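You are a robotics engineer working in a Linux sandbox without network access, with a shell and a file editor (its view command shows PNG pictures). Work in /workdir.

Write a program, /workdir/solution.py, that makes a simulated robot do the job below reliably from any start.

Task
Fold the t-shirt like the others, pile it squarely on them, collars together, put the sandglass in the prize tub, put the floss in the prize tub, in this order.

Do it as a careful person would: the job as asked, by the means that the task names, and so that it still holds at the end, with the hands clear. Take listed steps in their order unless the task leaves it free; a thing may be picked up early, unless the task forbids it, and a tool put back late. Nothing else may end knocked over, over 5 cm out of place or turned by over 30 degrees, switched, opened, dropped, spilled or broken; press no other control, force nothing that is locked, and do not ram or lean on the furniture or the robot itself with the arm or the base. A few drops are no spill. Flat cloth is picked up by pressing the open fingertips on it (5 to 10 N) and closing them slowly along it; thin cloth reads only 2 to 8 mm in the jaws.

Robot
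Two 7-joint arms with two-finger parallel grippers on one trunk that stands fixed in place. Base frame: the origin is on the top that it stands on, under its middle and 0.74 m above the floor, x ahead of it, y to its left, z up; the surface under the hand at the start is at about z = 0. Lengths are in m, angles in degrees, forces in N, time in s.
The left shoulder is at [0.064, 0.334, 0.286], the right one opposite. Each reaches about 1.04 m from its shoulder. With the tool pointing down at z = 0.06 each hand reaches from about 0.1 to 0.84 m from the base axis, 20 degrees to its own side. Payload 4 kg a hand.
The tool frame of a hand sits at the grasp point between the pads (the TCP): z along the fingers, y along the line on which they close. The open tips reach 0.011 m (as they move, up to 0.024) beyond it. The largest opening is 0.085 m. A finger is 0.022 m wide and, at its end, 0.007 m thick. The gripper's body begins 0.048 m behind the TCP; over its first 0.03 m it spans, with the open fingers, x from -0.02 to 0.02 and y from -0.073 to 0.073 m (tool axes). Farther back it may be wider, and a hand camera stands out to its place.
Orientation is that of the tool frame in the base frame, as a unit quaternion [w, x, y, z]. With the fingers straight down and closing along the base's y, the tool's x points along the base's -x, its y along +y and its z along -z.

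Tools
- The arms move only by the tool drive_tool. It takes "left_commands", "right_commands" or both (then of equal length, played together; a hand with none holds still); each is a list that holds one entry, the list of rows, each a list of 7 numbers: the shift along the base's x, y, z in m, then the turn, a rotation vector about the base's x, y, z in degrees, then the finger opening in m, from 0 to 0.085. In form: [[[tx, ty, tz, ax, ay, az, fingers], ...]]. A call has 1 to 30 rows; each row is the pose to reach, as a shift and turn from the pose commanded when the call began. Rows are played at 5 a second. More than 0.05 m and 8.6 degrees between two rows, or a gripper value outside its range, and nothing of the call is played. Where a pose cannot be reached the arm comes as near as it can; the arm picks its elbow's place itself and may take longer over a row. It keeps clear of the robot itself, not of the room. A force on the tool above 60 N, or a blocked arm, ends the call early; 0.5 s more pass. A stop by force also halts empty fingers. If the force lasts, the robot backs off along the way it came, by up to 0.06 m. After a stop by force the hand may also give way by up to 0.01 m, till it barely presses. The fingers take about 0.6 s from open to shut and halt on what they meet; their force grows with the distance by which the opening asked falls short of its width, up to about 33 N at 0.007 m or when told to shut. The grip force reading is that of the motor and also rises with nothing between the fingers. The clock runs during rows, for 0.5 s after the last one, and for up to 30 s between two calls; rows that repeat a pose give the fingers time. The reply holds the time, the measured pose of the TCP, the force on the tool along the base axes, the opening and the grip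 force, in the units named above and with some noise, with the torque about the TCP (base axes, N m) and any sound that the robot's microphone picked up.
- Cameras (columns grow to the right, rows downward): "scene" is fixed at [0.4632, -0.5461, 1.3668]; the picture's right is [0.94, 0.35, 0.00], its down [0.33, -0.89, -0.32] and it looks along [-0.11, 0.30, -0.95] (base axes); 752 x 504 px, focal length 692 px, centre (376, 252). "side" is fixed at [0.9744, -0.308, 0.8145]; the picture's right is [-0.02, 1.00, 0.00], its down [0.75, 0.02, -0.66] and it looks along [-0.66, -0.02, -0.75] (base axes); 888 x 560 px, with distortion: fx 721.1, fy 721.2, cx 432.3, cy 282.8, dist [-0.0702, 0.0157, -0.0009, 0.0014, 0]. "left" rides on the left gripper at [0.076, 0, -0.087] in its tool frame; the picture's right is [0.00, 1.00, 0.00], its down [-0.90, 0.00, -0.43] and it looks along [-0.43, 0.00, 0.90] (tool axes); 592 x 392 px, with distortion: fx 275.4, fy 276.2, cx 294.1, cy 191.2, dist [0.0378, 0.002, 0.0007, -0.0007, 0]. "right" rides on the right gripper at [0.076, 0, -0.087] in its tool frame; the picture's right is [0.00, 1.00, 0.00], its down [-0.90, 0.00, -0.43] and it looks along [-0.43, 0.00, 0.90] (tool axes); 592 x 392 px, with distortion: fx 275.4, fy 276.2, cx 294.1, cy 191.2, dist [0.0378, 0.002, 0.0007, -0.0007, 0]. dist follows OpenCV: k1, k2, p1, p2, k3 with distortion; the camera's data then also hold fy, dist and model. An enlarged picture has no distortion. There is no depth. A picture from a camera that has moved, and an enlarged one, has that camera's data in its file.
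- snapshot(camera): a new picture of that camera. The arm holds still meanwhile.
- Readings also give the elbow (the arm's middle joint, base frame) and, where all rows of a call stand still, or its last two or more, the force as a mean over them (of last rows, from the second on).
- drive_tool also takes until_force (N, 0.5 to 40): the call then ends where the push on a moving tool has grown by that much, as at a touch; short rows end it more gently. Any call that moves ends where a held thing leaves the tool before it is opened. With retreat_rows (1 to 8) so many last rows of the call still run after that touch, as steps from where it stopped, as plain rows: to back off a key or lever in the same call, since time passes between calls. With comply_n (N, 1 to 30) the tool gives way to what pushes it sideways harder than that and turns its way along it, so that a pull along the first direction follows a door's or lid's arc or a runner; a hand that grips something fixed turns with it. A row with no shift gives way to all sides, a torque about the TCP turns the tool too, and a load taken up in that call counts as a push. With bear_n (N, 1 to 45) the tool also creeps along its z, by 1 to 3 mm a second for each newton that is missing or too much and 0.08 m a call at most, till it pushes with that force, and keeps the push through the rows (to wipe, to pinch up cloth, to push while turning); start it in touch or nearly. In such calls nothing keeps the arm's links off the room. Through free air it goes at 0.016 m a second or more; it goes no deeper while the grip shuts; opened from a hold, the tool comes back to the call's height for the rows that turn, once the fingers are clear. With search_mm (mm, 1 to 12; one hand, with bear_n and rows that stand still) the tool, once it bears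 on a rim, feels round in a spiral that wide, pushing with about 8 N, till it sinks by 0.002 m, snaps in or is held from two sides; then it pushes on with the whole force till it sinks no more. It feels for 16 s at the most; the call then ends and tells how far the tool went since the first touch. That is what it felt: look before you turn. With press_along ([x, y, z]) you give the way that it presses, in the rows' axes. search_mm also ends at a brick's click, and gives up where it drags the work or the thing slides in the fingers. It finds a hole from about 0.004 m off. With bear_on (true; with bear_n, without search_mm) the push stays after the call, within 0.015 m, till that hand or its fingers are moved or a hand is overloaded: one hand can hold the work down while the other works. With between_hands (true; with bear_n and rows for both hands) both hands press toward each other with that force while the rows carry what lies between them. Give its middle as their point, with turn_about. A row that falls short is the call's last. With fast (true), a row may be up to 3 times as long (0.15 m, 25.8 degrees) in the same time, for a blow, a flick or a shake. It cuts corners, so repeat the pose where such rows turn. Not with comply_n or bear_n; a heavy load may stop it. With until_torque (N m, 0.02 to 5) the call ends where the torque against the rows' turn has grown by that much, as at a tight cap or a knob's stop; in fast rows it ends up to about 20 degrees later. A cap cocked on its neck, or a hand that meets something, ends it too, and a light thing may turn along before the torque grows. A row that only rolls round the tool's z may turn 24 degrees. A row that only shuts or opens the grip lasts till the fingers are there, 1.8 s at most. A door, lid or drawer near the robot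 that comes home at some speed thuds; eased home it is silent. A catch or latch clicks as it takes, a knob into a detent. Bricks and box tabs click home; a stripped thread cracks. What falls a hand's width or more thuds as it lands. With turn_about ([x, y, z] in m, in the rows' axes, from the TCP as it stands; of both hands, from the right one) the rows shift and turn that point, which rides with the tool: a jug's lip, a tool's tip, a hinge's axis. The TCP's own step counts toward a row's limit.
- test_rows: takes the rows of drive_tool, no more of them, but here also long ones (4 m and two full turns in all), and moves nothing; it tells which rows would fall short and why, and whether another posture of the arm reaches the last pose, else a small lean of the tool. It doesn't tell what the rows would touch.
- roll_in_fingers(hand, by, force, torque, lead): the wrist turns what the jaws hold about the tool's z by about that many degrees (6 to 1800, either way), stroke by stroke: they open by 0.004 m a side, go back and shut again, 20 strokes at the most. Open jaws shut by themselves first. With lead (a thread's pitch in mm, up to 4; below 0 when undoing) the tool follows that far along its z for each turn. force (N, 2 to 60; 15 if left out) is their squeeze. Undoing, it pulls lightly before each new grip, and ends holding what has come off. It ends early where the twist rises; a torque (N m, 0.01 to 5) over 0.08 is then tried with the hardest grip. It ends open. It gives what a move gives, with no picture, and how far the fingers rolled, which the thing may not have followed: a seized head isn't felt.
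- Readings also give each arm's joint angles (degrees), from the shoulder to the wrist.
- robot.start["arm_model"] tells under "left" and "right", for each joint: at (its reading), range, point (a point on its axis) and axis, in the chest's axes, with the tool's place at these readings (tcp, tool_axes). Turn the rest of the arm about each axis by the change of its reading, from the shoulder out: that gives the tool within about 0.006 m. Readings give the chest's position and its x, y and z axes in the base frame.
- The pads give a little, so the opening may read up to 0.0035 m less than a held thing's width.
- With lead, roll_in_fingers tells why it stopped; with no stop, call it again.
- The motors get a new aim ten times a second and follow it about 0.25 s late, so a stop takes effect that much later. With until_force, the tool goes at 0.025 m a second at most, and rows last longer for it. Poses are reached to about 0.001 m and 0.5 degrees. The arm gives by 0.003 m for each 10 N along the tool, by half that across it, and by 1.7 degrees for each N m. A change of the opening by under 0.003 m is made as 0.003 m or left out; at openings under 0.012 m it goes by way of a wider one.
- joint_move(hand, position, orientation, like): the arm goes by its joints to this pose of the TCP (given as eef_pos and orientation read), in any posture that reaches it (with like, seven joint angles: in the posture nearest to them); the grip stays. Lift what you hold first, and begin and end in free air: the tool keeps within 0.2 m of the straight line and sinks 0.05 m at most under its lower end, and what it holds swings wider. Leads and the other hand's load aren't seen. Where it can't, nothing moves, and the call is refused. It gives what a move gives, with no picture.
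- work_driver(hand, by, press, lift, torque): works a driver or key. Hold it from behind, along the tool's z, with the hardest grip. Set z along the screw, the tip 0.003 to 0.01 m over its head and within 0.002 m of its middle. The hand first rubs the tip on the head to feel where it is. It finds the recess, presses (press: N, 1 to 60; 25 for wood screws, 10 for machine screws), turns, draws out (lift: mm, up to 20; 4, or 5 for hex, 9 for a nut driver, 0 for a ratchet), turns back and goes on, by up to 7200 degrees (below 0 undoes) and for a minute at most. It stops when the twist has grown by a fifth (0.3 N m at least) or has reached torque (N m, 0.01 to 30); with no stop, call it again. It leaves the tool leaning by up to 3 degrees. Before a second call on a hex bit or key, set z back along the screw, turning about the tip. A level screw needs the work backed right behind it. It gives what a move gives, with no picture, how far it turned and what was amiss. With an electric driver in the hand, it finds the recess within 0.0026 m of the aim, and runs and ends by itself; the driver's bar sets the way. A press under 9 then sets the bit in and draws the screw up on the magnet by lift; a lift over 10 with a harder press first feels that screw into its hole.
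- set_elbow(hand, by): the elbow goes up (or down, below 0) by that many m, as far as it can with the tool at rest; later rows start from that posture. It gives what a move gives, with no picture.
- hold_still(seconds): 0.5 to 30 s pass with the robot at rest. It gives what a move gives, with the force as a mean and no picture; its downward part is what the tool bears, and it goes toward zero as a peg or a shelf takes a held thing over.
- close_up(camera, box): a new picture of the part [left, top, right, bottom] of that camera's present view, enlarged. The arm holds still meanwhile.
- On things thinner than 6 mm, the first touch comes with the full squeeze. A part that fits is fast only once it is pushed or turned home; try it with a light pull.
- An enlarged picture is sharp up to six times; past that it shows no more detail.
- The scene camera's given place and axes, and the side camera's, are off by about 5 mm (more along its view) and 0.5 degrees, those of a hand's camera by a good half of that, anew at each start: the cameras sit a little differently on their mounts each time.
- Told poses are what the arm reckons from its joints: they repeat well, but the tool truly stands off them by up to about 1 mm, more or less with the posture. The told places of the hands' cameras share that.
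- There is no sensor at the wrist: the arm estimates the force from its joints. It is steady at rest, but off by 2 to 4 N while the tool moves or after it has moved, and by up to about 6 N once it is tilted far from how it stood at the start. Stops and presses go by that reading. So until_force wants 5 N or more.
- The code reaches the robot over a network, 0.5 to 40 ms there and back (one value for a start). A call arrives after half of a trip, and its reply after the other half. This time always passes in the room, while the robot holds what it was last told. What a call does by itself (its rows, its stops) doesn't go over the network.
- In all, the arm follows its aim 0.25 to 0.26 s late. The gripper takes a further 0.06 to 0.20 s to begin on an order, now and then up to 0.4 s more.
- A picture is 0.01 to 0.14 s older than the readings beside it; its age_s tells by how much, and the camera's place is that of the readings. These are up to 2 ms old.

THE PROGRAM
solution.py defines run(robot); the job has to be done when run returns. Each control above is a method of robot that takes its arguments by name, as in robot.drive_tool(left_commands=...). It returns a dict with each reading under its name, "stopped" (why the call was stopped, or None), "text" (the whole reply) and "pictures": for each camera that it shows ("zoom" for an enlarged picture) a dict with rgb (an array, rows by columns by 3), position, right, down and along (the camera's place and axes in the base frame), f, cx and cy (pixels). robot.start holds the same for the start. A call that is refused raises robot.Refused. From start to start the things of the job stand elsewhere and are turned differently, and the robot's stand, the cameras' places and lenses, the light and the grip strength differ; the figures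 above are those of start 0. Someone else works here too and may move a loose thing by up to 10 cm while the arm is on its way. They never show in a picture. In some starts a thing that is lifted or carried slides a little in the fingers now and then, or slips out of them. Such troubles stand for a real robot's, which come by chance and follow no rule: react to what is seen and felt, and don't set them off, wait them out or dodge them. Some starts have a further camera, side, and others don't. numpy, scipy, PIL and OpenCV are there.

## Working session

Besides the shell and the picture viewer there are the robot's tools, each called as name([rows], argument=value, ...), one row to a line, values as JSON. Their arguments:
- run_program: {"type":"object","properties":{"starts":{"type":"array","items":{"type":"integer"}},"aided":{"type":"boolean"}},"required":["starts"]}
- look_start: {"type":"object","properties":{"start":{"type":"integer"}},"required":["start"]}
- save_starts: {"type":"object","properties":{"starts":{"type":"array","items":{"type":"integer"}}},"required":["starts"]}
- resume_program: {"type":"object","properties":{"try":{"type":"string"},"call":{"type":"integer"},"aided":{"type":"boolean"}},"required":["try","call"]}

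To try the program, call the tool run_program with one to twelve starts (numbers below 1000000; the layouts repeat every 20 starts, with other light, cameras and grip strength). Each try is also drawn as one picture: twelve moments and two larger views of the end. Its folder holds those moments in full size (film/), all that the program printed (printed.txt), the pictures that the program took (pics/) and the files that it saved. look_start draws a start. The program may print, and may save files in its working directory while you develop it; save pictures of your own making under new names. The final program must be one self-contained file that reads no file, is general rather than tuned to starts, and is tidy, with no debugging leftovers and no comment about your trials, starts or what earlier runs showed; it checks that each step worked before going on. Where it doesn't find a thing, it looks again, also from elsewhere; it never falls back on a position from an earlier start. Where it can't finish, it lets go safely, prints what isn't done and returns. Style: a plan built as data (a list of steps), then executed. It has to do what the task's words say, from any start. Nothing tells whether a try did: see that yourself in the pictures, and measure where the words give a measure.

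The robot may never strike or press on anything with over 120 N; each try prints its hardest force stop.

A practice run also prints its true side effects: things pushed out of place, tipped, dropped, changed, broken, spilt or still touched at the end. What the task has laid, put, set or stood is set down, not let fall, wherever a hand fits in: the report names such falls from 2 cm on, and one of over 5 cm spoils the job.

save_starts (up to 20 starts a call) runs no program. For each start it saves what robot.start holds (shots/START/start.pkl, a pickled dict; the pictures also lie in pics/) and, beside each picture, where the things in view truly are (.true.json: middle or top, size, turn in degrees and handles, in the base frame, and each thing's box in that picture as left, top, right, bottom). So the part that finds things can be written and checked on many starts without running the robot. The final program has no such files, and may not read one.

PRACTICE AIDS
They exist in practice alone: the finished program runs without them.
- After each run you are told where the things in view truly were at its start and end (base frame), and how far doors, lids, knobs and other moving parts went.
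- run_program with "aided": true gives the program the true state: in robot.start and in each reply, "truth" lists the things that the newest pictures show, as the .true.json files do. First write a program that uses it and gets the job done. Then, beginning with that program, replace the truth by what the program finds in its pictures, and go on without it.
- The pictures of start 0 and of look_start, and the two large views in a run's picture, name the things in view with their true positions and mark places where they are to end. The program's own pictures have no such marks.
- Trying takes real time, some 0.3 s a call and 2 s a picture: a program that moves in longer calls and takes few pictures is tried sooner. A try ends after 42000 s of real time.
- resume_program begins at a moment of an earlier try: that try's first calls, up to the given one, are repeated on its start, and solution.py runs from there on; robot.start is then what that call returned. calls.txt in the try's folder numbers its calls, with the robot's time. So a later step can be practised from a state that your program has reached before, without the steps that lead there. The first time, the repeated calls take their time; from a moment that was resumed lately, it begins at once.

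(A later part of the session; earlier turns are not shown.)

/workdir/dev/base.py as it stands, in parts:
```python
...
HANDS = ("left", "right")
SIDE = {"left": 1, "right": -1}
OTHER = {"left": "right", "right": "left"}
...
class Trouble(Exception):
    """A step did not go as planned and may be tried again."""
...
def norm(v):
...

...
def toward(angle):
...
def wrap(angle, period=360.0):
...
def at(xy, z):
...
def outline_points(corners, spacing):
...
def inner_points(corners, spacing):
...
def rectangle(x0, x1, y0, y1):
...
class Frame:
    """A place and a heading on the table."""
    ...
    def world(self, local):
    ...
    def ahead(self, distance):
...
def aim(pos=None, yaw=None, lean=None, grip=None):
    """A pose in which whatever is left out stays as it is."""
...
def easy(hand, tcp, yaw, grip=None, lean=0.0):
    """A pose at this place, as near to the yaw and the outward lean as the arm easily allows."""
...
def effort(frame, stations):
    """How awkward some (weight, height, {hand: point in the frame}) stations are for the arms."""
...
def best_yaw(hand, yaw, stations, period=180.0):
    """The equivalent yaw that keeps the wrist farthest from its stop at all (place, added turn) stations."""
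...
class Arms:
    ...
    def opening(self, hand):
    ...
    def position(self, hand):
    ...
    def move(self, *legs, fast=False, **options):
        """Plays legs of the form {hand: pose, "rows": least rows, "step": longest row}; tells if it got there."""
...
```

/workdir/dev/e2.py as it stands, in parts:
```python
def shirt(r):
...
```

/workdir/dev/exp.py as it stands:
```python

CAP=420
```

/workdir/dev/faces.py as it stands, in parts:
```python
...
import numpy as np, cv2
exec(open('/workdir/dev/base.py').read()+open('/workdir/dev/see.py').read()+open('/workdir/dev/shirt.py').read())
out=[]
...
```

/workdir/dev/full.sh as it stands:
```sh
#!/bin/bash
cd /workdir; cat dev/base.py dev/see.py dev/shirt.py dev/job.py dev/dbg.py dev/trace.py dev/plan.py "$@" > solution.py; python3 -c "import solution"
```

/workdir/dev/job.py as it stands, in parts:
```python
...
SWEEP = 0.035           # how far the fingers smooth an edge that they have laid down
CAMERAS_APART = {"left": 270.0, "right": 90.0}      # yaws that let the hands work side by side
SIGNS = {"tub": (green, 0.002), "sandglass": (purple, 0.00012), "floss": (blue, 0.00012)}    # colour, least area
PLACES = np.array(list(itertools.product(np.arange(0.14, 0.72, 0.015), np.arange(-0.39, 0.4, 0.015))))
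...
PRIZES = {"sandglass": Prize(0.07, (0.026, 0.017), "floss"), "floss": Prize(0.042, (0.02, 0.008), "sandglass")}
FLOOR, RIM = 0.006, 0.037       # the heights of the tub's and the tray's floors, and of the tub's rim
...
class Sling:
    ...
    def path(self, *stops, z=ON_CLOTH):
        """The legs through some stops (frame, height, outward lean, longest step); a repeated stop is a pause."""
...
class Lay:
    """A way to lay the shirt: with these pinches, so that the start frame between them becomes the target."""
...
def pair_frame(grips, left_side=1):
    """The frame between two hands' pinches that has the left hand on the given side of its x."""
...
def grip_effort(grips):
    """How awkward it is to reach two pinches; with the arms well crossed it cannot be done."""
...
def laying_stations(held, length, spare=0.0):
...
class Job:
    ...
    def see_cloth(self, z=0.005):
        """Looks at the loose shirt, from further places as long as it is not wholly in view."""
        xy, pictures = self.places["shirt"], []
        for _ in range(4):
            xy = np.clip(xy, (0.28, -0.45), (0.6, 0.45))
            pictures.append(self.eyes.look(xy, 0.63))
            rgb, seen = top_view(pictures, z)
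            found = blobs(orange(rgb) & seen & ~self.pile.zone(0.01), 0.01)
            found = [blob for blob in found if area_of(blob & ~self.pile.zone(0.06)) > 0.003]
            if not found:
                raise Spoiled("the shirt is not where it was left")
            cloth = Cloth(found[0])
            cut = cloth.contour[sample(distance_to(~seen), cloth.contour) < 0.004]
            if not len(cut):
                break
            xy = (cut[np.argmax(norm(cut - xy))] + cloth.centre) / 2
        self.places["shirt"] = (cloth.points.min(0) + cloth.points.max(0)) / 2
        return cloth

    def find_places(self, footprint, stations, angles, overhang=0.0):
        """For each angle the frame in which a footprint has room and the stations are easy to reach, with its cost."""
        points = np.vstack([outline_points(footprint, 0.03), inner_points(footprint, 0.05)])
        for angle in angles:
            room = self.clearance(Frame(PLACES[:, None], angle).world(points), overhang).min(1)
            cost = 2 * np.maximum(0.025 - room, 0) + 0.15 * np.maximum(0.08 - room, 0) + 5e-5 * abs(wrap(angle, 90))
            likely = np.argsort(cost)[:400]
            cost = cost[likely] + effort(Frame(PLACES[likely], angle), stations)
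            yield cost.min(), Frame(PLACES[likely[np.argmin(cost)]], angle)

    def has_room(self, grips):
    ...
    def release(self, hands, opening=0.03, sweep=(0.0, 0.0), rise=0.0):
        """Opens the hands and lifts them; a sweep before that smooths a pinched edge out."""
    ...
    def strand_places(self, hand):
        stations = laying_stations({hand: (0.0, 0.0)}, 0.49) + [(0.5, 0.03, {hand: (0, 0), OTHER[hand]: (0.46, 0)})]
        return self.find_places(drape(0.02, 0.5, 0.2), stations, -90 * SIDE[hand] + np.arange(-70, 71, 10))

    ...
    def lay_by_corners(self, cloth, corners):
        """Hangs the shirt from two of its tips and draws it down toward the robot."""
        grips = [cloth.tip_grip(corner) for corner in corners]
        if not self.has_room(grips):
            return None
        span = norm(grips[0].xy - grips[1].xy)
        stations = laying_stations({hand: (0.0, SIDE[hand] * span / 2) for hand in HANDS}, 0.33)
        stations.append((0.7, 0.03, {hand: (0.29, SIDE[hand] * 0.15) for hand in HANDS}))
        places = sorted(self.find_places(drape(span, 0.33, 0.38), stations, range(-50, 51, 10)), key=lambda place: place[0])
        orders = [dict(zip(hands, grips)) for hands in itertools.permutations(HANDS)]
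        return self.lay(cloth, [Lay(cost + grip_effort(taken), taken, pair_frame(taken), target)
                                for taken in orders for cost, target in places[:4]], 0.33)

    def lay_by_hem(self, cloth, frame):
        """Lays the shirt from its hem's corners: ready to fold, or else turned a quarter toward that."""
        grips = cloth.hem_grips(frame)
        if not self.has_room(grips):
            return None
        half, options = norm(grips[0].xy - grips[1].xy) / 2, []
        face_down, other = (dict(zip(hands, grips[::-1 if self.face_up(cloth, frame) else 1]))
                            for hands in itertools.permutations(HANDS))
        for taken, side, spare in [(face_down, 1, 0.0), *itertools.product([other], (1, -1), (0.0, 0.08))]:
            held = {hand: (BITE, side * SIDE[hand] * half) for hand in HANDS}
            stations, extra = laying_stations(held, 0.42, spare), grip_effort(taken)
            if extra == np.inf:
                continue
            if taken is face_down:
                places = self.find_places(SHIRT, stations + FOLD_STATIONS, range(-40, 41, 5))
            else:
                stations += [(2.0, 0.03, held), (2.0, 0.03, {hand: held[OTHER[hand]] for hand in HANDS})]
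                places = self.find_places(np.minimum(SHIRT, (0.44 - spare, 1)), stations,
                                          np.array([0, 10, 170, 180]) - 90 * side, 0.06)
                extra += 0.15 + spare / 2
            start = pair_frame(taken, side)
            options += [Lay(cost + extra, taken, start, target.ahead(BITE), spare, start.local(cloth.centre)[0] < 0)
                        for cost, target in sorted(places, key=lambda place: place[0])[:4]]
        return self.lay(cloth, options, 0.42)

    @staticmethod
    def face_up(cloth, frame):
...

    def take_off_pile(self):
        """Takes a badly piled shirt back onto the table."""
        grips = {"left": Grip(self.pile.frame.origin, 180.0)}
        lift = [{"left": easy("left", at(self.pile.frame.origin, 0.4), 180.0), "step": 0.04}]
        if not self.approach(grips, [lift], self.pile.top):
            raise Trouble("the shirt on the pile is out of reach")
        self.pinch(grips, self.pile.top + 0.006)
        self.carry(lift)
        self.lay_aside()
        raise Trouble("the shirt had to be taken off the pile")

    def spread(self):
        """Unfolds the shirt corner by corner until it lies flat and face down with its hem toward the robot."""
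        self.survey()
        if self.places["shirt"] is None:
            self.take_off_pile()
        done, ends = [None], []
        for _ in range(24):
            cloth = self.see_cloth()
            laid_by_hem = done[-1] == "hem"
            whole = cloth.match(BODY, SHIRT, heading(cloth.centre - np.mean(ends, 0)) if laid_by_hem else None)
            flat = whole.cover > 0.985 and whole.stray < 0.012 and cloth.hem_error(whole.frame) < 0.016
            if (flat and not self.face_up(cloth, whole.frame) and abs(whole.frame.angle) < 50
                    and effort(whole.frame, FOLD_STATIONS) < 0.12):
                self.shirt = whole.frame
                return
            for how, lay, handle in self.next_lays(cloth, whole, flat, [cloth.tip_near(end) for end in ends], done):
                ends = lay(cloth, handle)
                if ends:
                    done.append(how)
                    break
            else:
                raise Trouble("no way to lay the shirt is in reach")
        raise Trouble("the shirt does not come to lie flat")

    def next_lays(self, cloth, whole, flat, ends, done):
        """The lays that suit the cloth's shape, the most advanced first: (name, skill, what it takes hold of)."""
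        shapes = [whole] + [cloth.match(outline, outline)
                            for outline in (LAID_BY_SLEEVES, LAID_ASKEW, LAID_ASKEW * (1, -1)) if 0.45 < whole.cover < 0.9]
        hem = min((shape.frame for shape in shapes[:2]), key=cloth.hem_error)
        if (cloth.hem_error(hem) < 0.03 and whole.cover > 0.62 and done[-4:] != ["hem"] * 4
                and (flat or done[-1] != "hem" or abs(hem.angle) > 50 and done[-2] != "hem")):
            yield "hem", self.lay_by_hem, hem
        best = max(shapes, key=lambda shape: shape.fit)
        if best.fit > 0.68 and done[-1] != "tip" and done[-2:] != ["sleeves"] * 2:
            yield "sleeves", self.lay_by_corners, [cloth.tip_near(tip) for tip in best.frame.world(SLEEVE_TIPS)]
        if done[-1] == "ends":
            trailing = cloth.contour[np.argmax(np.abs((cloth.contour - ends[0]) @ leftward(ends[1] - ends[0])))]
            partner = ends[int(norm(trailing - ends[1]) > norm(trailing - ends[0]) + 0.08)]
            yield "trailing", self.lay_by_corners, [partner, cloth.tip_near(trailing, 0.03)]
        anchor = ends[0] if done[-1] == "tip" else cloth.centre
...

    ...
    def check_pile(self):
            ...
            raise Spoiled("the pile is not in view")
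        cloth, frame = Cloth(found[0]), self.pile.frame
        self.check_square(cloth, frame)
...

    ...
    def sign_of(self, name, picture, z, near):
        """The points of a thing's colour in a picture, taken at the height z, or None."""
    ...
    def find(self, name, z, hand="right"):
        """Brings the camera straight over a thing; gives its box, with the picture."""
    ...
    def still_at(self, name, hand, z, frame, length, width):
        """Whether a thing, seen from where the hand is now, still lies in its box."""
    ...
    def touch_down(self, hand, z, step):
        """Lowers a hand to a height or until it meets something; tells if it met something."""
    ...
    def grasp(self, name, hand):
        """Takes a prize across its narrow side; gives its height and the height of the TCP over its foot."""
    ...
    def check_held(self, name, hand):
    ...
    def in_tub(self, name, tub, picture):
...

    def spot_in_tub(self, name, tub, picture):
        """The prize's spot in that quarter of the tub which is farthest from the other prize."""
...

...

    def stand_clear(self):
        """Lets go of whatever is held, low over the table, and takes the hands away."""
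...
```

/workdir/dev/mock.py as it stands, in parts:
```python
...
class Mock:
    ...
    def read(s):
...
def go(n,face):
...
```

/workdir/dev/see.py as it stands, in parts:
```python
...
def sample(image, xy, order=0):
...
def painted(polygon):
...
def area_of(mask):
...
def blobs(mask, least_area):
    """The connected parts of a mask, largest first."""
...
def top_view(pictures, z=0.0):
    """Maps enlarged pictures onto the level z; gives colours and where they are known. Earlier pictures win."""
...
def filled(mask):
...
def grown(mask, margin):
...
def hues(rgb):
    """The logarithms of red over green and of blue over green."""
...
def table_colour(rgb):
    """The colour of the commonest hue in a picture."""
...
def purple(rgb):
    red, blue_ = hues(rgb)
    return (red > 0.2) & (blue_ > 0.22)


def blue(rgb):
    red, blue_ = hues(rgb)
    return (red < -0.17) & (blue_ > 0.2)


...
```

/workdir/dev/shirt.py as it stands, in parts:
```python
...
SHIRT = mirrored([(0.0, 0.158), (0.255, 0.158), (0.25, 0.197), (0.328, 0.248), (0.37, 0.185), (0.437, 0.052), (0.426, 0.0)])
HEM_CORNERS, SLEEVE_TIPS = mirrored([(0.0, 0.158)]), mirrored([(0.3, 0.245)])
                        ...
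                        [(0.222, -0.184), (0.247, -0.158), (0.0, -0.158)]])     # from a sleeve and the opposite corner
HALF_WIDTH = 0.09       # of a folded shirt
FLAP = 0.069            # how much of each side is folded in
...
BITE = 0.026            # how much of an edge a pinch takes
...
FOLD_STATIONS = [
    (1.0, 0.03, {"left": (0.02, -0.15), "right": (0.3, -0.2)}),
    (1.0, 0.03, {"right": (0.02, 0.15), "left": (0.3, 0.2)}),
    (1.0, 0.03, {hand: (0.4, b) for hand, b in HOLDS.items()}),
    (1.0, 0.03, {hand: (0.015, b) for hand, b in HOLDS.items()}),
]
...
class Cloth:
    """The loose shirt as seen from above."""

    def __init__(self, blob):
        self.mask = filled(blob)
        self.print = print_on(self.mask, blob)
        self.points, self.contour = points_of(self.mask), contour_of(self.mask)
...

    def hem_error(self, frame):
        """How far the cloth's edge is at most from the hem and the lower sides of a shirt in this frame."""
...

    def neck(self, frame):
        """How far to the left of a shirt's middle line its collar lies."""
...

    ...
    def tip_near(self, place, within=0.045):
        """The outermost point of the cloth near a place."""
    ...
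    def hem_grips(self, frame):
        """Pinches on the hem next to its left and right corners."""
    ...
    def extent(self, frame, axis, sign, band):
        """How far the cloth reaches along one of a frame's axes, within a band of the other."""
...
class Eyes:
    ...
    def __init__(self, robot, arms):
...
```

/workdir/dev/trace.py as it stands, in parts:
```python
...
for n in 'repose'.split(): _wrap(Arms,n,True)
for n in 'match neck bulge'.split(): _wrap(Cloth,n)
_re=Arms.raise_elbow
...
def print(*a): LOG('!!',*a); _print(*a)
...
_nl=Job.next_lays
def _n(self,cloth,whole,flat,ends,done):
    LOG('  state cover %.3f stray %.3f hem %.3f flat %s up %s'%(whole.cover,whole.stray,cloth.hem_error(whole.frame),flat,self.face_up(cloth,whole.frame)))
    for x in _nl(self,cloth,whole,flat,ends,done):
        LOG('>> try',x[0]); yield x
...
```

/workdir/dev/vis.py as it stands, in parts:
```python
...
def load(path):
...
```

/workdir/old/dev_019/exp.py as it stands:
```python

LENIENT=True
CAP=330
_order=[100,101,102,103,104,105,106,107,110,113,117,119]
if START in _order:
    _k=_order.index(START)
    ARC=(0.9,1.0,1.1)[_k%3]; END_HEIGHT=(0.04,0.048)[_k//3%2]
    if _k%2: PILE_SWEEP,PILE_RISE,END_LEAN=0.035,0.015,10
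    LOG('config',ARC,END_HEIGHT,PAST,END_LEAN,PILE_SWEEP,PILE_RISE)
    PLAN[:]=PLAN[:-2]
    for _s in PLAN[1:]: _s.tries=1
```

View /workdir/v/m.png

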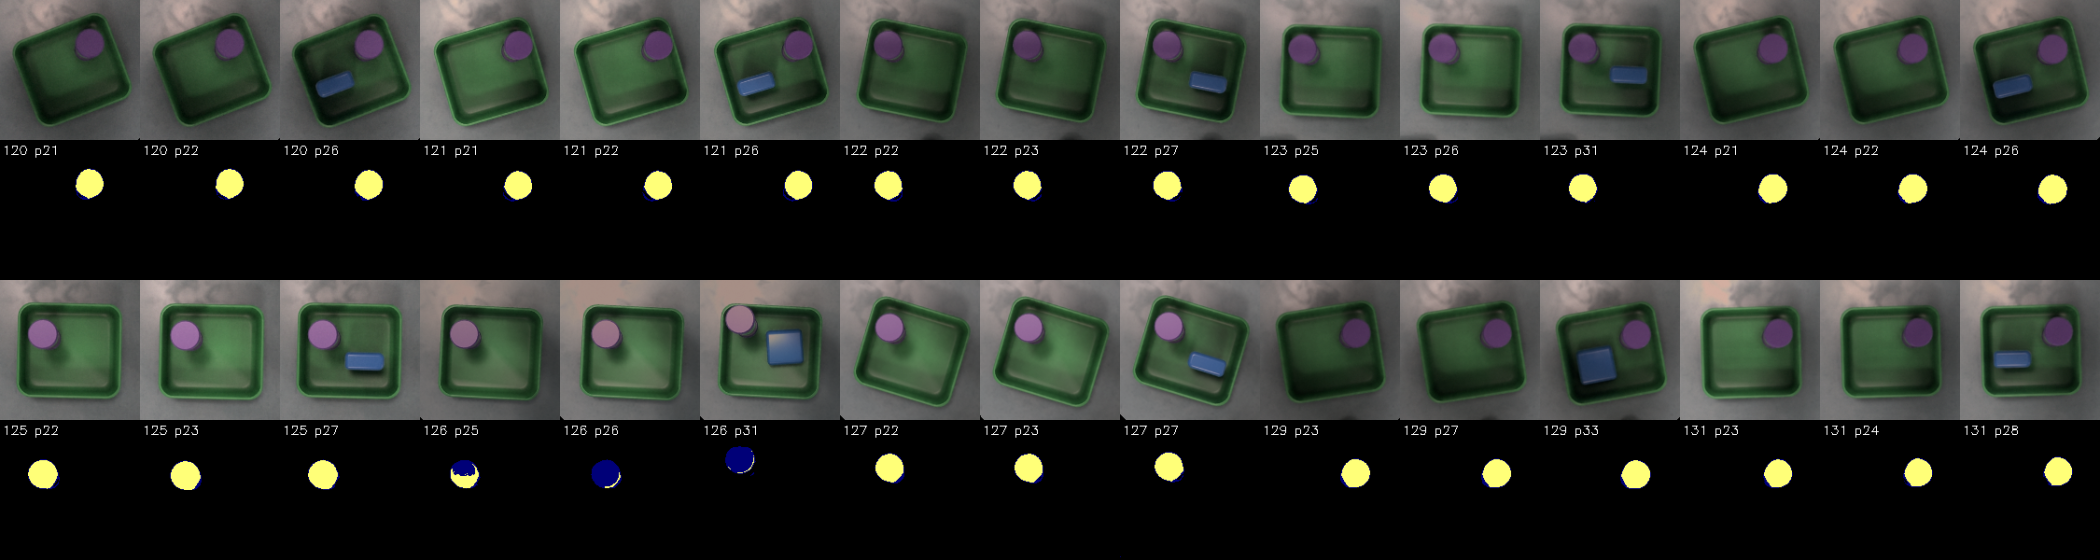

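```bash
cd /workdir; cat > /tmp/pz2.py <<'E'
import sys,glob; sys.path.insert(0,'/workdir/dev')
from faces2 import *
from vis import load
for d in sorted(glob.glob('runs/019_start*')+glob.glob('runs/020_start*')):
    L=open(d+'/log.txt').read().split('\n'); fs=sorted(glob.glob(d+'/pics/*zoom.png')); gain={}; out=[]; prize=False
    for l in L:
        if l.startswith('>> put_in'): prize=True
        if l.startswith('  pic'):
            n,h=int(l.split()[1]),l.split()[2]
            if n>2 and not prize: continue
            p=load(fs[n-1])
            if h not in gain: gain[h]=110/table_colour(p['rgb'])
            p['rgb']=np.clip(p['rgb']*gain[h],0,255).astype(np.uint8); rgb,seen=top_view([p],0.037 if prize else 0); red,bl=hues(rgb)
            seen&=painted(rectangle(0.1,0.8,-0.7,0.7))
            strict=grown(purple(rgb)&seen,0.012) if (purple(rgb)&seen).any() else seen&False
            loose=(red>0.1)&(bl>0.1)&seen
            extra=[int(area_of(b)*1e6) for b in blobs(loose&~strict,0.00002)]
            strictb=grown(blue(rgb)&seen,0.012) if (blue(rgb)&seen).any() else seen&False
            extrab=[int(area_of(b)*1e6) for b in blobs((red<-0.12)&(bl>0.13)&seen&~strictb,0.00002)]
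            if extra or extrab: out.append((n,extra,extrab))
            if d.endswith('126') and n in (26,31): m=(red>0.05)&(bl>0.05)&seen; print(np.percentile(red[m],[10,50,90]),np.percentile(bl[m],[10,50,90]))
    print(d[-3:],out,end='; ')
E
python3 /tmp/pz2.py
```

```text
100 []; 101 []; 102 []; 103 []; 104 []; 105 []; 106 []; 107 []; 110 []; 113 []; 117 []; 119 []; 120 []; 121 []; 122 []; 123 []; 124 []; 125 [(2, [52], [])]; [0.16906819 0.26626778 0.2810812 ] [0.12323284 0.16507959 0.21279507]
[0.18457127 0.2458353  0.26157093] [0.0996995  0.13976192 0.20252419]
126 [(26, [310], []), (31, [126], [])]; 127 []; 128 []; 129 []; 131 [(27, [32], [])]; 137 []; 
```

```bash
cd /workdir; cp -r dev old/dev_020; python3 - <<'E'
import re
def sub(f,a,b):
    s=open(f).read(); assert s.count(a)==1,(f,a,s.count(a)); open(f,'w').write(s.replace(a,b))
sub('dev/see.py',"(red > 0.2) & (blue_ > 0.22)","(red > 0.1) & (blue_ > 0.1)")
sub('dev/see.py',"(red < -0.17) & (blue_ > 0.2)","(red < -0.14) & (blue_ > 0.16)")
S='dev/shirt.py'
sub(S,"HALF_WIDTH = 0.09 ","NECKLINES = [radius * toward(np.linspace(-half, half, 25)) - (radius, 0)      # the collar's seam in front and behind\n             for radius, half in ((0.061, 72), (0.115, 32))]\nHALF_WIDTH = 0.09 ")
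sub(S,"""    def __init__(self, blob):
        self.mask = filled(blob)
""","""    def __init__(self, blob, rgb):
        self.mask, self.rgb = filled(blob), rgb
""")
sub(S,'''    def neck(self, frame):''','''    def seams(self):
        """How clearly each place shows a thin dark line, from 0 to 1."""
        shade, inner = np.log(cv2.GaussianBlur(self.rgb[..., 0], (0, 0), 0.8).astype(np.float32) + 4), self.outside < -0.006
        lines = cv2.morphologyEx(shade, cv2.MORPH_BLACKHAT, np.ones((7, 7), np.uint8)) * inner
        return cv2.dilate(np.clip((lines - 3 * np.median(lines[inner])) / 0.04, 0, 1), np.ones((3, 3), np.uint8))

    def face_up(self, frame):
        """Whether the front lies up: the print shows, or the collar is folded over and shows its back."""
        printed = area_of(self.print & painted(frame.world(rectangle(0.17, 0.27, -0.08, 0.08)))) > 0.0005
        if sample(self.mask, frame.world([(0.36, 0.0)])).all():
            return printed
        seams, places = self.seams(), frame.world(inner_points(rectangle(0.11, 0.31, -0.06, 0.06), 0.002))[:, None]
        front, back = (max(sample(seams, Frame(places, frame.angle + turn).world(line)).mean(1).max()
                           for turn in range(-12, 13, 6)) for line in NECKLINES)
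        return back > front and (printed or back > 0.65)

    def sleeves_out(self, frame):
        """Whether neither sleeve is tucked under the shirt, which would cut its shoulder short."""
        return all(side * self.extent(frame, 1, side, (0.355, 0.365)) > 0.16 for side in (1, -1))

    def neck(self, frame):''')
J='dev/job.py'
sub(J,"            cloth = Cloth(found[0])\n","            cloth = Cloth(found[0], rgb)\n")
sub(J,"cloth, frame = Cloth(found[0]), self.pile.frame","cloth, frame = Cloth(found[0], rgb), self.pile.frame")
s=open(J).read()
a=s.index("    def lay_by_hem"); b=s.index("    def take_off_pile")
s=s[:a]+'''    def lay_by_hem(self, cloth, frame):
        """Lays the shirt face down from its hem's corners: ready to fold, or else turned a quarter toward that.
        Turning it over may tuck a sleeve under it, so that is never left to the last lay."""
        grips = cloth.hem_grips(frame)
        if not self.has_room(grips):
            return None
        half, face_up, options = norm(grips[0].xy - grips[1].xy) / 2, cloth.face_up(frame), []
        for hands, side in zip(itertools.permutations(HANDS), (-1, 1) if face_up else (1, -1)):
            taken, held = dict(zip(hands, grips)), {hand: (BITE, side * SIDE[hand] * half) for hand in HANDS}
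            start, extra = pair_frame(taken, side), grip_effort(taken)
            if extra == np.inf:
                continue
            ways = []
            if side > 0 and not face_up:
                ways.append((0.0, 0.0, self.find_places(SHIRT, laying_stations(held, 0.42) + FOLD_STATIONS, range(-40, 41, 5))))
            for spare in (0.0, 0.08):
                stations = laying_stations(held, 0.42, spare)
                stations += [(2.0, 0.03, held), (2.0, 0.03, {hand: held[OTHER[hand]] for hand in HANDS})]
                angles = [angle for angle in np.array([0, 10, 170, 180]) - 90 * side if abs(angle - start.angle) < 135]
                ways.append((0.5 + spare / 2, spare,
                             self.find_places(np.minimum(SHIRT, (0.44 - spare, 1)), stations, angles, 0.06)))
            options += [Lay(cost + extra + detour, taken, start, target.ahead(BITE), spare, face_up)
                        for detour, spare, places in ways for cost, target in sorted(places, key=lambda place: place[0])[:4]]
        return self.lay(cloth, options, 0.42)

'''+s[b:]
open(J,'w').write(s)
sub(J,'''            flat = whole.cover > 0.985 and whole.stray < 0.012 and cloth.hem_error(whole.frame) < 0.016
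            if (flat and not self.face_up(cloth, whole.frame) and abs(whole.frame.angle) < 50
                    and effort(whole.frame, FOLD_STATIONS) < 0.12):
                self.shirt = whole.frame
                return
            for how, lay, handle in self.next_lays(cloth, whole, flat, [cloth.tip_near(end) for end in ends], done):
''','''            frame = whole.frame
            flat = whole.cover > 0.985 and whole.stray < 0.012 and cloth.hem_error(frame) < 0.02 and cloth.sleeves_out(frame)
            if flat and not cloth.face_up(frame) and abs(frame.angle) < 50 and effort(frame, FOLD_STATIONS) < 0.12:
                self.shirt = frame
                return
            for how, lay, handle in self.next_lays(cloth, whole, [cloth.tip_near(end) for end in ends], done):
''')
sub(J,"def next_lays(self, cloth, whole, flat, ends, done):","def next_lays(self, cloth, whole, ends, done):")
sub(J,'''        if (cloth.hem_error(hem) < 0.03 and whole.cover > 0.62 and done[-4:] != ["hem"] * 4
                and (flat or done[-1] != "hem" or abs(hem.angle) > 50 and done[-2] != "hem")):
''','''        again = done[-1] == "hem" and abs(hem.angle) < 50
        if cloth.hem_error(hem) < (0.02 if again else 0.03) and whole.cover > 0.62 and done[-4:] != ["hem"] * 4:
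''')
sub(J,'''            cost = cost[likely] + effort(Frame(PLACES[likely], angle), stations)
''','''            frames = Frame(PLACES[likely], angle)
            gaps = [norm(frames.world(xy) - self.places["sandglass"]) for _, z, held in stations if z > 0.2 for xy in held.values()]
            cost = cost[likely] + effort(frames, stations) + np.maximum(SWING - np.min(gaps, 0), 0)
''')
sub(J,"CAMERAS_APART = ","SWING = 0.24            # how far from a hand the cloth that hangs from it may swing\nCAMERAS_APART = ")
s=open(J).read()
a=s.index("    def spot_in_tub"); b=s.index("    def stand_clear")
s=s[:a]+'''    def spots_in_tub(self, name, tub, picture):
        """The prize's spots in the tub's quarters, in the tub's frame, the one farthest from the other prize first."""
        prize = PRIZES[name]
        other = self.places[prize.neighbour]
        if self.in_tub(prize.neighbour, tub, picture):
            other = self.sign_of(prize.neighbour, picture, RIM, tub.origin)
        spots = np.array(list(itertools.product((1, -1), repeat=2))) * prize.spot
        return sorted(spots, key=lambda spot: -np.min(norm(tub.world(spot) - other)))

    def put_in_tub(self, name):
        """Sets a prize down on the tub's floor and makes sure that it is there."""
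        hand = "right"
        tub, length, width, picture = self.find("tub", RIM, hand)
        if self.in_tub(name, tub, picture):
            return
        spots = self.spots_in_tub(name, tub, picture)
        hang = self.grasp(name, hand)
        high = FLOOR + PRIZES["sandglass"].height + hang + 0.025
        for _ in range(6):
            xy = tub.world(spots[0])
            for pose in (aim(at(self.arms.pose[hand], high)), easy(hand, at(xy, high), best_yaw(hand, tub.angle, [(xy, 0)]))):
                self.arms.move({hand: pose})
                self.check_held(name, hand)
            if not self.still_at("tub", hand, RIM, tub, length, width):
                moved, length, width, _ = self.find("tub", RIM, hand)
                tub = Frame(moved.origin, tub.angle + wrap(moved.angle - tub.angle, 180))
                continue
            self.touch_down(hand, FLOOR + hang - 0.005, 0.005)
            self.check_held(name, hand)
            if self.arms.position(hand)[2] < FLOOR + hang + 0.02:
                break
            spots = spots[1:] + spots[:1]
        else:
            raise Trouble(f"there is no room in the tub for the {name}")
        self.release([hand], self.arms.opening(hand) + 0.012)
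        self.places[name] = xy
        tub, _, _, picture = self.find("tub", RIM, hand)
        if not self.in_tub(name, tub, picture):
            raise Trouble(f"the {name} is not in the tub")

'''+s[b:]
open(J,'w').write(s)
T='dev/trace.py'
sub(T,"def _n(self,cloth,whole,flat,ends,done):","def _n(self,cloth,whole,ends,done):")
sub(T,"cloth.hem_error(whole.frame),flat,self.face_up(cloth,whole.frame)))","cloth.hem_error(whole.frame),whole.cover>0.985,cloth.face_up(whole.frame)))")
sub(T,"_nl(self,cloth,whole,flat,ends,done)","_nl(self,cloth,whole,ends,done)")
sub(T,"'match neck bulge'","'match neck bulge face_up sleeves_out'")
E
sed -i 's/Cloth(max(\(.*\)))))$/Cloth(max(\1))),rgb)/' dev/bul.py; cat dev/mock.py
```

```text
import sys,os,json,pickle,glob,time
sys.path.insert(0,'/workdir'); sys.path.insert(0,'/workdir/dev')
os.makedirs('/tmp/900_start0',exist_ok=True); os.chdir('/tmp/900_start0')
import numpy as np,cv2
from scipy.spatial.transform import Rotation as R
import solution as S
from solution import *
from mont import mont
class Mock:
    class Refused(Exception): pass
    def __init__(s,n):
        s.T={t['name']:t for t in json.load(open(f'/workdir/runs/007_start{n}/truth1.json')) if 'centre' in t}
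        s.edge={20:.679,21:.724,22:.726,23:.678,25:.632,27:.673,30:.731,32:.633,33:.747,34:.731,37:.73,39:.73}[n]
        s.p={'left':np.array([0.456,-0.058,0.37]),'right':np.array([0.43,-0.6,0.28])}; s.r={h:R.from_quat([0,1,0,0]) for h in HANDS}; s.o={h:0.085 for h in HANDS}
        s.c=np.array(s.T['orange t-shirt']['centre'][:2])+0.1*toward(np.arange(0,360,30))*np.array([1.3]+[1]*11)[:,None]; s.tooth=None; s.clock=0; s.worst=[]; s.obj=False
        s.start=s.read()
    def read(s):
        d={'stopped':None,'clock':round(s.clock,1),'text':''}
        for h in HANDS:
            x,y,z,w=s.r[h].as_quat(); t=s.r[h].apply([0,0,1]); lean=unit(t[:2])*np.degrees(np.arccos(np.clip(-t[2],-1,1)))
            d.update({h+'_eef_pos':np.round(s.p[h],4).tolist(),h+'_orientation':[w,x,y,z],h+'_opening':max(s.o[h],0.006) if not s.obj or s.o[h]>0.02 else s.o[h]+0.008,h+'_joint angles':[0,20,0,80,0,80,SIDE[h]*outward(h,s.p[h])],h+'_elbow':skeleton(h,s.p[h],lean)[0].tolist()})
        return d
    def drive_tool(s,left_commands=None,right_commands=None,fast=False,**k):
        for h,c in (('left',left_commands),('right',right_commands)):
            if c is None: continue
            rows=np.array(c[0]); assert len(rows)<=30 and np.isfinite(rows).all(), rows
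            prev=np.zeros(7)
            for row in rows:
                assert norm(row[:3]-prev[:3])<=(0.15 if fast else 0.05),row
                assert np.degrees((R.from_rotvec(row[3:6],degrees=True)*R.from_rotvec(prev[3:6],degrees=True).inv()).magnitude())<=(25.8 if fast else 8.6)
                assert 0<=row[6]<=0.085; prev=row
                t=(R.from_rotvec(row[3:6],degrees=True)*s.r[h]).apply([0,0,1]); lean=unit(t[:2])*np.degrees(np.arccos(np.clip(-t[2],-1,1)))
                s.worst.append((round(float(strain(h,s.p[h]+row[:3],lean)),3),h,np.round(s.p[h]+row[:3],2).tolist(),round(float(norm(lean))),s.stage))
            s.p[h]=s.p[h]+rows[-1,:3]; s.r[h]=R.from_rotvec(rows[-1,3:6],degrees=True)*s.r[h]; s.o[h]=rows[-1,6]; n=len(rows)
        s.clock+=0.2*n+0.5
        d=s.read()
        if k.get('until_force') and not s.obj and s.p['left'][2]<0.05:
            s.p['left'][2]=0.076; d=s.read(); d['stopped']='force'
        return d
    stage=''
    def test_rows(s,left_commands=None,right_commands=None):
        for c in (left_commands,right_commands):
            if c is not None: assert len(c[0])<=30 and np.isfinite(np.array(c[0])).all()
        return {'text':'every row is in reach'}
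    def layers(s):
        def box(t,k=1): return Frame(np.array(t['centre'][:2]),t['yaw']).world(rectangle(-t['size'][0]/2,t['size'][0]/2,-t['size'][1]/2,t['size'][1]/2)*k)
        T=s.T; p=T['folded orange t-shirt']; F=Frame(np.array(p['centre'][:2]),p['yaw']-90)
        L=[(rectangle(0,s.edge,-0.7,0.7),0,(130,150,160)),(box(p),0.052,(180,115,55)),(F.world(rectangle(0,0.08,-0.034,0.034)),0.052,(230,230,230)),(box(T['prize tub']),0.037,(80,150,95)),
           (np.array(T['sandglass']['centre'][:2])+0.0135*toward(np.arange(0,360,20)),0.076,(135,103,180)),(box(T['floss']),0.048,(65,120,190))]
        if s.c is not None: L.append((s.c,0.005,(180,115,55)))
        if s.tooth is not None: L.append((s.tooth,0.005,(230,230,230)))
        return L
    def close_up(s,camera,box):
        r=s.r[camera]; k=592/(box[2]-box[0])
        c=dict(position=s.p[camera]+r.apply(CAMERA_ON_TOOL),right=r.apply([0,1,0]),down=r.apply([-.903,0,-.429]),along=r.apply([-.429,0,.903]),f=275.4*k,cx=(294-box[0])*k,cy=(191-box[1])*k)
        im=np.full((int((box[3]-box[1])*k),592,3),(150,148,135),np.uint8)
        from vis import project
        for poly,z,col in s.layers():
            uv=project(c,at(outline_points(poly,0.02) if z==0 else poly,z)); uv=uv[np.isfinite(uv).all(1)]
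            if len(uv)>2: cv2.fillPoly(im,[np.clip(uv*16,-1e6,1e6).astype(np.int32)],col,cv2.LINE_AA,4)
        c['rgb']=im; return {'pictures':{'zoom':c}}
def go(n,face):
    m=Mock(n); shots=[]
    def draw(tag,job,pts=()):
        im=np.full(MAP_SHAPE+(3,),90,np.uint8)
        for poly,z,col in m.layers(): cv2.fillPoly(im,[to_cell(poly)[:,::-1].astype(np.int32)],col[::-1])
        for h in HANDS:
            cv2.circle(im,tuple(to_cell(SHOULDER[h])[::-1].astype(int).tolist()),46,(255,255,255),-1)
        for h,p in dict(pts).items(): cv2.putText(im,h[0].upper(),tuple(to_cell(p)[::-1].astype(int).tolist()),0,2,(0,0,255),4)
        cv2.putText(im,f'{n} {tag}',(200,60),0,2,(0,0,0),4); shots.append(im[:800,150:1400])
    lay=Job.lay; fo=Job.fold_over; cnt=[0]; pit=Job.touch_down; pu=Job.check_pile; gr=Job.grasp
    def lay2(self,cloth,options,depth):
        m.stage='lay%d'%cnt[0]; got=[]
        la=Sling.laying
        def la2(sl,centre,target,*a,**k): got.append((sl,target)); return la(sl,centre,target,*a,**k)
        Sling.laying=la2
        try: r=lay(self,cloth,options,depth)
        finally: Sling.laying=la
        sl,target=got[-1]; m.tooth=None; r=dict(zip(sl.offset,r))
        if depth>0.48: m.c=target.world([(-0.015,0),(0.3,0.08),(0.44,0.07),(0.47,0),(0.3,-0.08)])
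        elif depth==0.33 and cnt[0]==1:
            T=LAID_ASKEW; a,b=T[0]*0+(0.292,-0.243),np.array((0,0.158))
            mid=(a+b)/2; F=Frame(mid,heading(b-a)-90); L=F.local(T)
            if L.mean(0)[0]<0: L=-L
            m.c=target.world(L)
        elif depth==0.33: m.c=target.world((LAID_BY_SLEEVES-(0.292,0))*(-1,1))
        else:
            F=target.ahead(-BITE); m.c=F.world(SHIRT); m.F=F
            if face and not flips: m.tooth=F.world(rectangle(0.17,0.27,-.04,.04)); flips.append(1)
        cnt[0]+=1; draw('lay',self,r); return list(r.values())
    flips=[]
    keep=[]
    def fo2(self,*a):
        m.stage='fold'; fo(self,*a); done.append(1); m.c=m.F.world([folded(SHIRT,(-1,)),folded(SHIRT,(-1,1)),PACKET+(0.215,0)][len(done)-1])
        if len(done)==3: m.stage='pile'
    done=[]
    def pu2(self): m.c=m.tooth=None; pu(self); m.obj=True; m.stage='prize'
    def gr2(self,name,hand): m.name=name; return gr(self,name,hand)
    def td(self,hand,z,step):
        if self.arms.laden[hand]: m.T[m.name]['centre'][:2]=m.p[hand][:2]
        return pit(self,hand,z,step)
    Job.lay,Job.fold_over,Job.check_pile,Job.touch_down,Job.grasp=lay2,fo2,pu2,td,gr2
    t=time.time()
    try: S.run(m)
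    finally: Job.lay,Job.fold_over,Job.check_pile,Job.touch_down,Job.grasp=lay,fo,pu,pit,gr
    w={}
    for x in sorted(m.worst): w[x[-1]]=x[:-1]
    print(n,'clock',round(m.clock),'cpu',round(time.time()-t),'lays',cnt[0],{k:v for k,v in w.items() if v[0]>0.02},'lean',max(x[3] for x in m.worst),'effort',round(float(effort(m.F,FOLD_STATIONS)),3))
    return (shots+[shots[0]*0]*7)[:7]
if __name__=='__main__':
    open('log.txt','w'); ims=[]
    for k,n in enumerate(map(int,sys.argv[1:])): ims+=go(n,k%2)
    mont(ims,'/workdir/v/m.png',7,270)
```

```bash
cd /workdir; python3 - <<'E'
s=open('dev/mock.py').read()
s=s.replace("            if face and not flips: m.tooth=F.world(rectangle(0.17,0.27,-.04,.04)); flips.append(1)\n","            flips.append(1)\n")
s=s.replace("    flips=[]\n","    flips=[]; Cloth.face_up=lambda c,F: bool(face and not flips)\n")
s=s.replace("for k,n in enumerate(map(int,sys.argv[1:])): ims+=go(n,k%2)","for n in map(int,sys.argv[1:]): ims+=go(n,0)[:5]+go(n,1)[3:5]")
open('dev/mock.py','w').write(s)
E
dev/full.sh dev/exp.py; time python3 dev/mock.py 20 25 32 37 39
```

```text
20 clock 175 cpu 9 lays 5 {'lay2': (0.05, 'left', [0.32, 0.16, 0.42], 7), 'lay4': (0.022, 'left', [0.27, 0.08, 0.31], 5), 'lay3': (0.042, 'right', [0.31, -0.15, 0.32], 5)} lean 56 effort 0.0
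20 clock 175 cpu 9 lays 5 {'lay3': (0.029, 'left', [0.3, 0.22, 0.47], 15), 'lay2': (0.05, 'left', [0.32, 0.16, 0.42], 7), 'lay4': (0.022, 'left', [0.27, 0.08, 0.31], 5)} lean 56 effort 0.0
25 clock 175 cpu 9 lays 5 {'lay4': (0.027, 'left', [0.24, 0.08, 0.31], 4), 'lay1': (0.051, 'right', [0.32, -0.16, 0.42], 7), 'lay2': (0.05, 'right', [0.26, -0.1, 0.37], 7), 'lay3': (0.042, 'right', [0.29, -0.15, 0.31], 4), '': (0.022, 'right', [0.39, -0.2, 0.39], 6)} lean 49 effort 0.0
25 clock 177 cpu 8 lays 5 {'lay4': (0.027, 'left', [0.24, 0.08, 0.31], 4), 'lay3': (0.032, 'left', [0.3, 0.22, 0.47], 16), 'lay1': (0.051, 'right', [0.32, -0.16, 0.42], 7), 'lay2': (0.05, 'right', [0.26, -0.1, 0.37], 7), '': (0.022, 'right', [0.39, -0.2, 0.39], 6)} lean 49 effort 0.0
32 clock 179 cpu 8 lays 5 {'lay2': (0.048, 'left', [0.32, 0.15, 0.42], 7), 'lay4': (0.037, 'right', [0.22, -0.1, 0.28], 4), 'lay3': (0.042, 'right', [0.31, -0.15, 0.32], 5), 'pile': (0.023, 'left', [0.3, 0.38, 0.11], 10), '': (0.034, 'right', [0.35, -0.15, 0.46], 9)} lean 31 effort 0.0
32 clock 180 cpu 9 lays 5 {'lay3': (0.029, 'left', [0.3, 0.22, 0.47], 15), 'lay2': (0.048, 'left', [0.32, 0.15, 0.42], 7), 'lay4': (0.037, 'right', [0.23, -0.1, 0.31], 4), 'pile': (0.023, 'left', [0.3, 0.38, 0.11], 10), '': (0.034, 'right', [0.35, -0.15, 0.46], 9)} lean 34 effort 0.0
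37 clock 180 cpu 9 lays 5 {'lay4': (0.052, 'left', [0.2, 0.08, 0.34], 6), 'fold': (0.053, 'right', [0.32, -0.16, 0.42], 7), 'lay2': (0.038, 'right', [0.32, -0.13, 0.41], 7), 'pile': (0.035, 'left', [0.42, 0.3, 0.47], 12), 'lay3': (0.035, 'right', [0.33, -0.12, 0.42], 7), '': (0.023, 'left', [0.43, 0.32, 0.49], 12)} lean 71 effort 0.008
37 clock 183 cpu 9 lays 5 {'lay4': (0.052, 'left', [0.2, 0.08, 0.34], 6), 'fold': (0.052, 'right', [0.32, -0.16, 0.42], 7), 'lay3': (0.032, 'left', [0.32, 0.28, 0.47], 16), 'lay2': (0.038, 'right', [0.32, -0.13, 0.41], 7), 'pile': (0.035, 'left', [0.42, 0.3, 0.47], 12), '': (0.023, 'left', [0.43, 0.32, 0.49], 12)} lean 71 effort 0.008
39 clock 173 cpu 9 lays 5 {'lay4': (0.035, 'left', [0.21, 0.08, 0.28], 4), 'fold': (0.024, 'left', [0.37, 0.15, 0.38], 8), 'lay3': (0.046, 'left', [0.3, 0.15, 0.32], 4), 'lay1': (0.074, 'left', [0.31, 0.22, 0.34], 6), 'lay2': (0.074, 'left', [0.31, 0.22, 0.34], 6)} lean 66 effort 0.01
39 clock 175 cpu 9 lays 5 {'lay4': (0.035, 'left', [0.21, 0.08, 0.28], 4), 'fold': (0.024, 'left', [0.37, 0.15, 0.38], 8), 'lay3': (0.032, 'right', [0.3, -0.22, 0.47], 16), 'lay1': (0.074, 'left', [0.31, 0.22, 0.34], 6), 'lay2': (0.074, 'left', [0.31, 0.22, 0.34], 6)} lean 66 effort 0.01
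real	1m29.880s
user	1m30.244s
sys	0m2.452s
```

View /workdir/v/m.png

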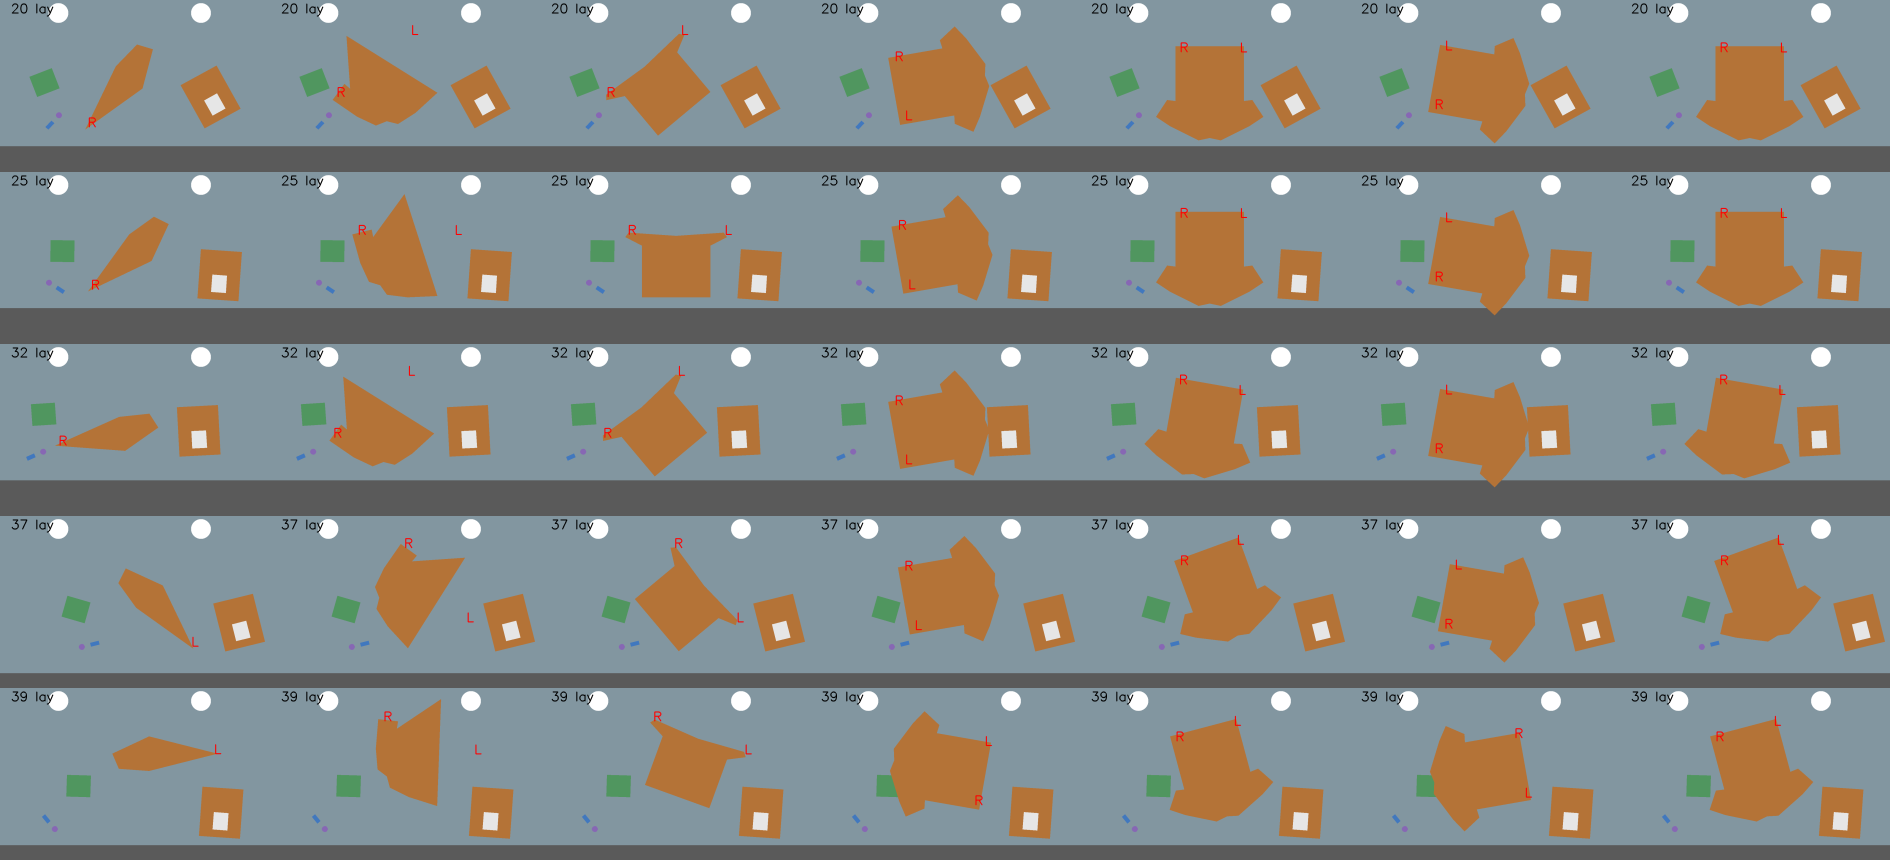

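```bash
cd /workdir; python3 - <<'E'
def sub(f,a,b):
    s=open(f).read(); assert s.count(a)==1,(f,a,s.count(a)); open(f,'w').write(s.replace(a,b))
J='dev/job.py'
sub(J,"SWING = 0.24            # how far from a hand the cloth that hangs from it may swing\n","")
sub(J,'''    def find_places(self, footprint, stations, angles, overhang=0.0):
        """For each angle the frame in which a footprint has room and the stations are easy to reach, with its cost."""
        points = np.vstack([outline_points(footprint, 0.03), inner_points(footprint, 0.05)])
''','''    def find_places(self, footprint, stations, angles, swing_, overhang=0.0):
        """For each angle the frame in which a footprint has room, the stations are easy to reach, and cloth that
        swings so far about the highest station spares the sandglass; each with its cost."""
        points = np.vstack([outline_points(footprint, 0.03), inner_points(footprint, 0.05)])
        hanging = np.mean(list(max(stations, key=lambda station: station[1])[2].values()), 0)
'''.replace('swing_','sway'))
sub(J,'''            gaps = [norm(frames.world(xy) - self.places["sandglass"]) for _, z, held in stations if z > 0.2 for xy in held.values()]
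            cost = cost[likely] + effort(frames, stations) + np.maximum(SWING - np.min(gaps, 0), 0)
''','''            cost = cost[likely] + effort(frames, stations) + np.maximum(sway - norm(frames.world(hanging) - self.places["sandglass"]), 0)
''')
sub(J,"-90 * SIDE[hand] + np.arange(-70, 71, 10))","-90 * SIDE[hand] + np.arange(-70, 71, 10), 0.22)")
sub(J,"stations, range(-50, 51, 10)), key","stations, range(-50, 51, 10), 0.28), key")
sub(J,'''                ways.append((0.0, 0.0, self.find_places(SHIRT, laying_stations(held, 0.42) + FOLD_STATIONS, range(-40, 41, 5))))
''','''                stations = laying_stations(held, 0.42) + FOLD_STATIONS
                ways.append((0.0, 0.0, self.find_places(SHIRT, stations, range(-40, 41, 5), 0.36)))
''')
sub(J,'''                ways.append((0.5 + spare / 2, spare,
                             self.find_places(np.minimum(SHIRT, (0.44 - spare, 1)), stations, angles, 0.06)))
''','''                footprint = np.vstack([np.minimum(SHIRT, (0.44 - spare, 1)), HEM_CORNERS[::-1] - (0.02, 0)])
                ways.append((0.5 + spare / 2, spare, self.find_places(footprint, stations, angles, 0.3, 0.06)))
''')
E
dev/full.sh dev/exp.py; time python3 dev/mock.py 20 25 32 33 37 39 | cut -c1-60
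```

```text
20 clock 174 cpu 8 lays 5 {'lay4': (0.022, 'left', [0.27, 0.
20 clock 176 cpu 8 lays 5 {'lay3': (0.032, 'left', [0.3, 0.2
25 clock 174 cpu 8 lays 5 {'lay4': (0.027, 'left', [0.24, 0.
25 clock 177 cpu 8 lays 5 {'lay4': (0.027, 'left', [0.24, 0.
32 clock 179 cpu 8 lays 5 {'lay2': (0.048, 'left', [0.32, 0.
32 clock 180 cpu 8 lays 5 {'lay3': (0.029, 'left', [0.3, 0.2
33 clock 181 cpu 8 lays 5 {'lay2': (0.028, 'right', [0.33, -
33 clock 182 cpu 8 lays 5 {'lay3': (0.029, 'left', [0.3, 0.2
37 clock 180 cpu 8 lays 5 {'lay4': (0.052, 'left', [0.2, 0.0
37 clock 180 cpu 8 lays 5 {'lay4': (0.052, 'left', [0.2, 0.0
39 clock 173 cpu 8 lays 5 {'lay4': (0.035, 'left', [0.21, 0.
39 clock 175 cpu 8 lays 5 {'lay4': (0.035, 'left', [0.21, 0.
real	1m37.567s
user	1m39.867s
sys	0m2.424s
```

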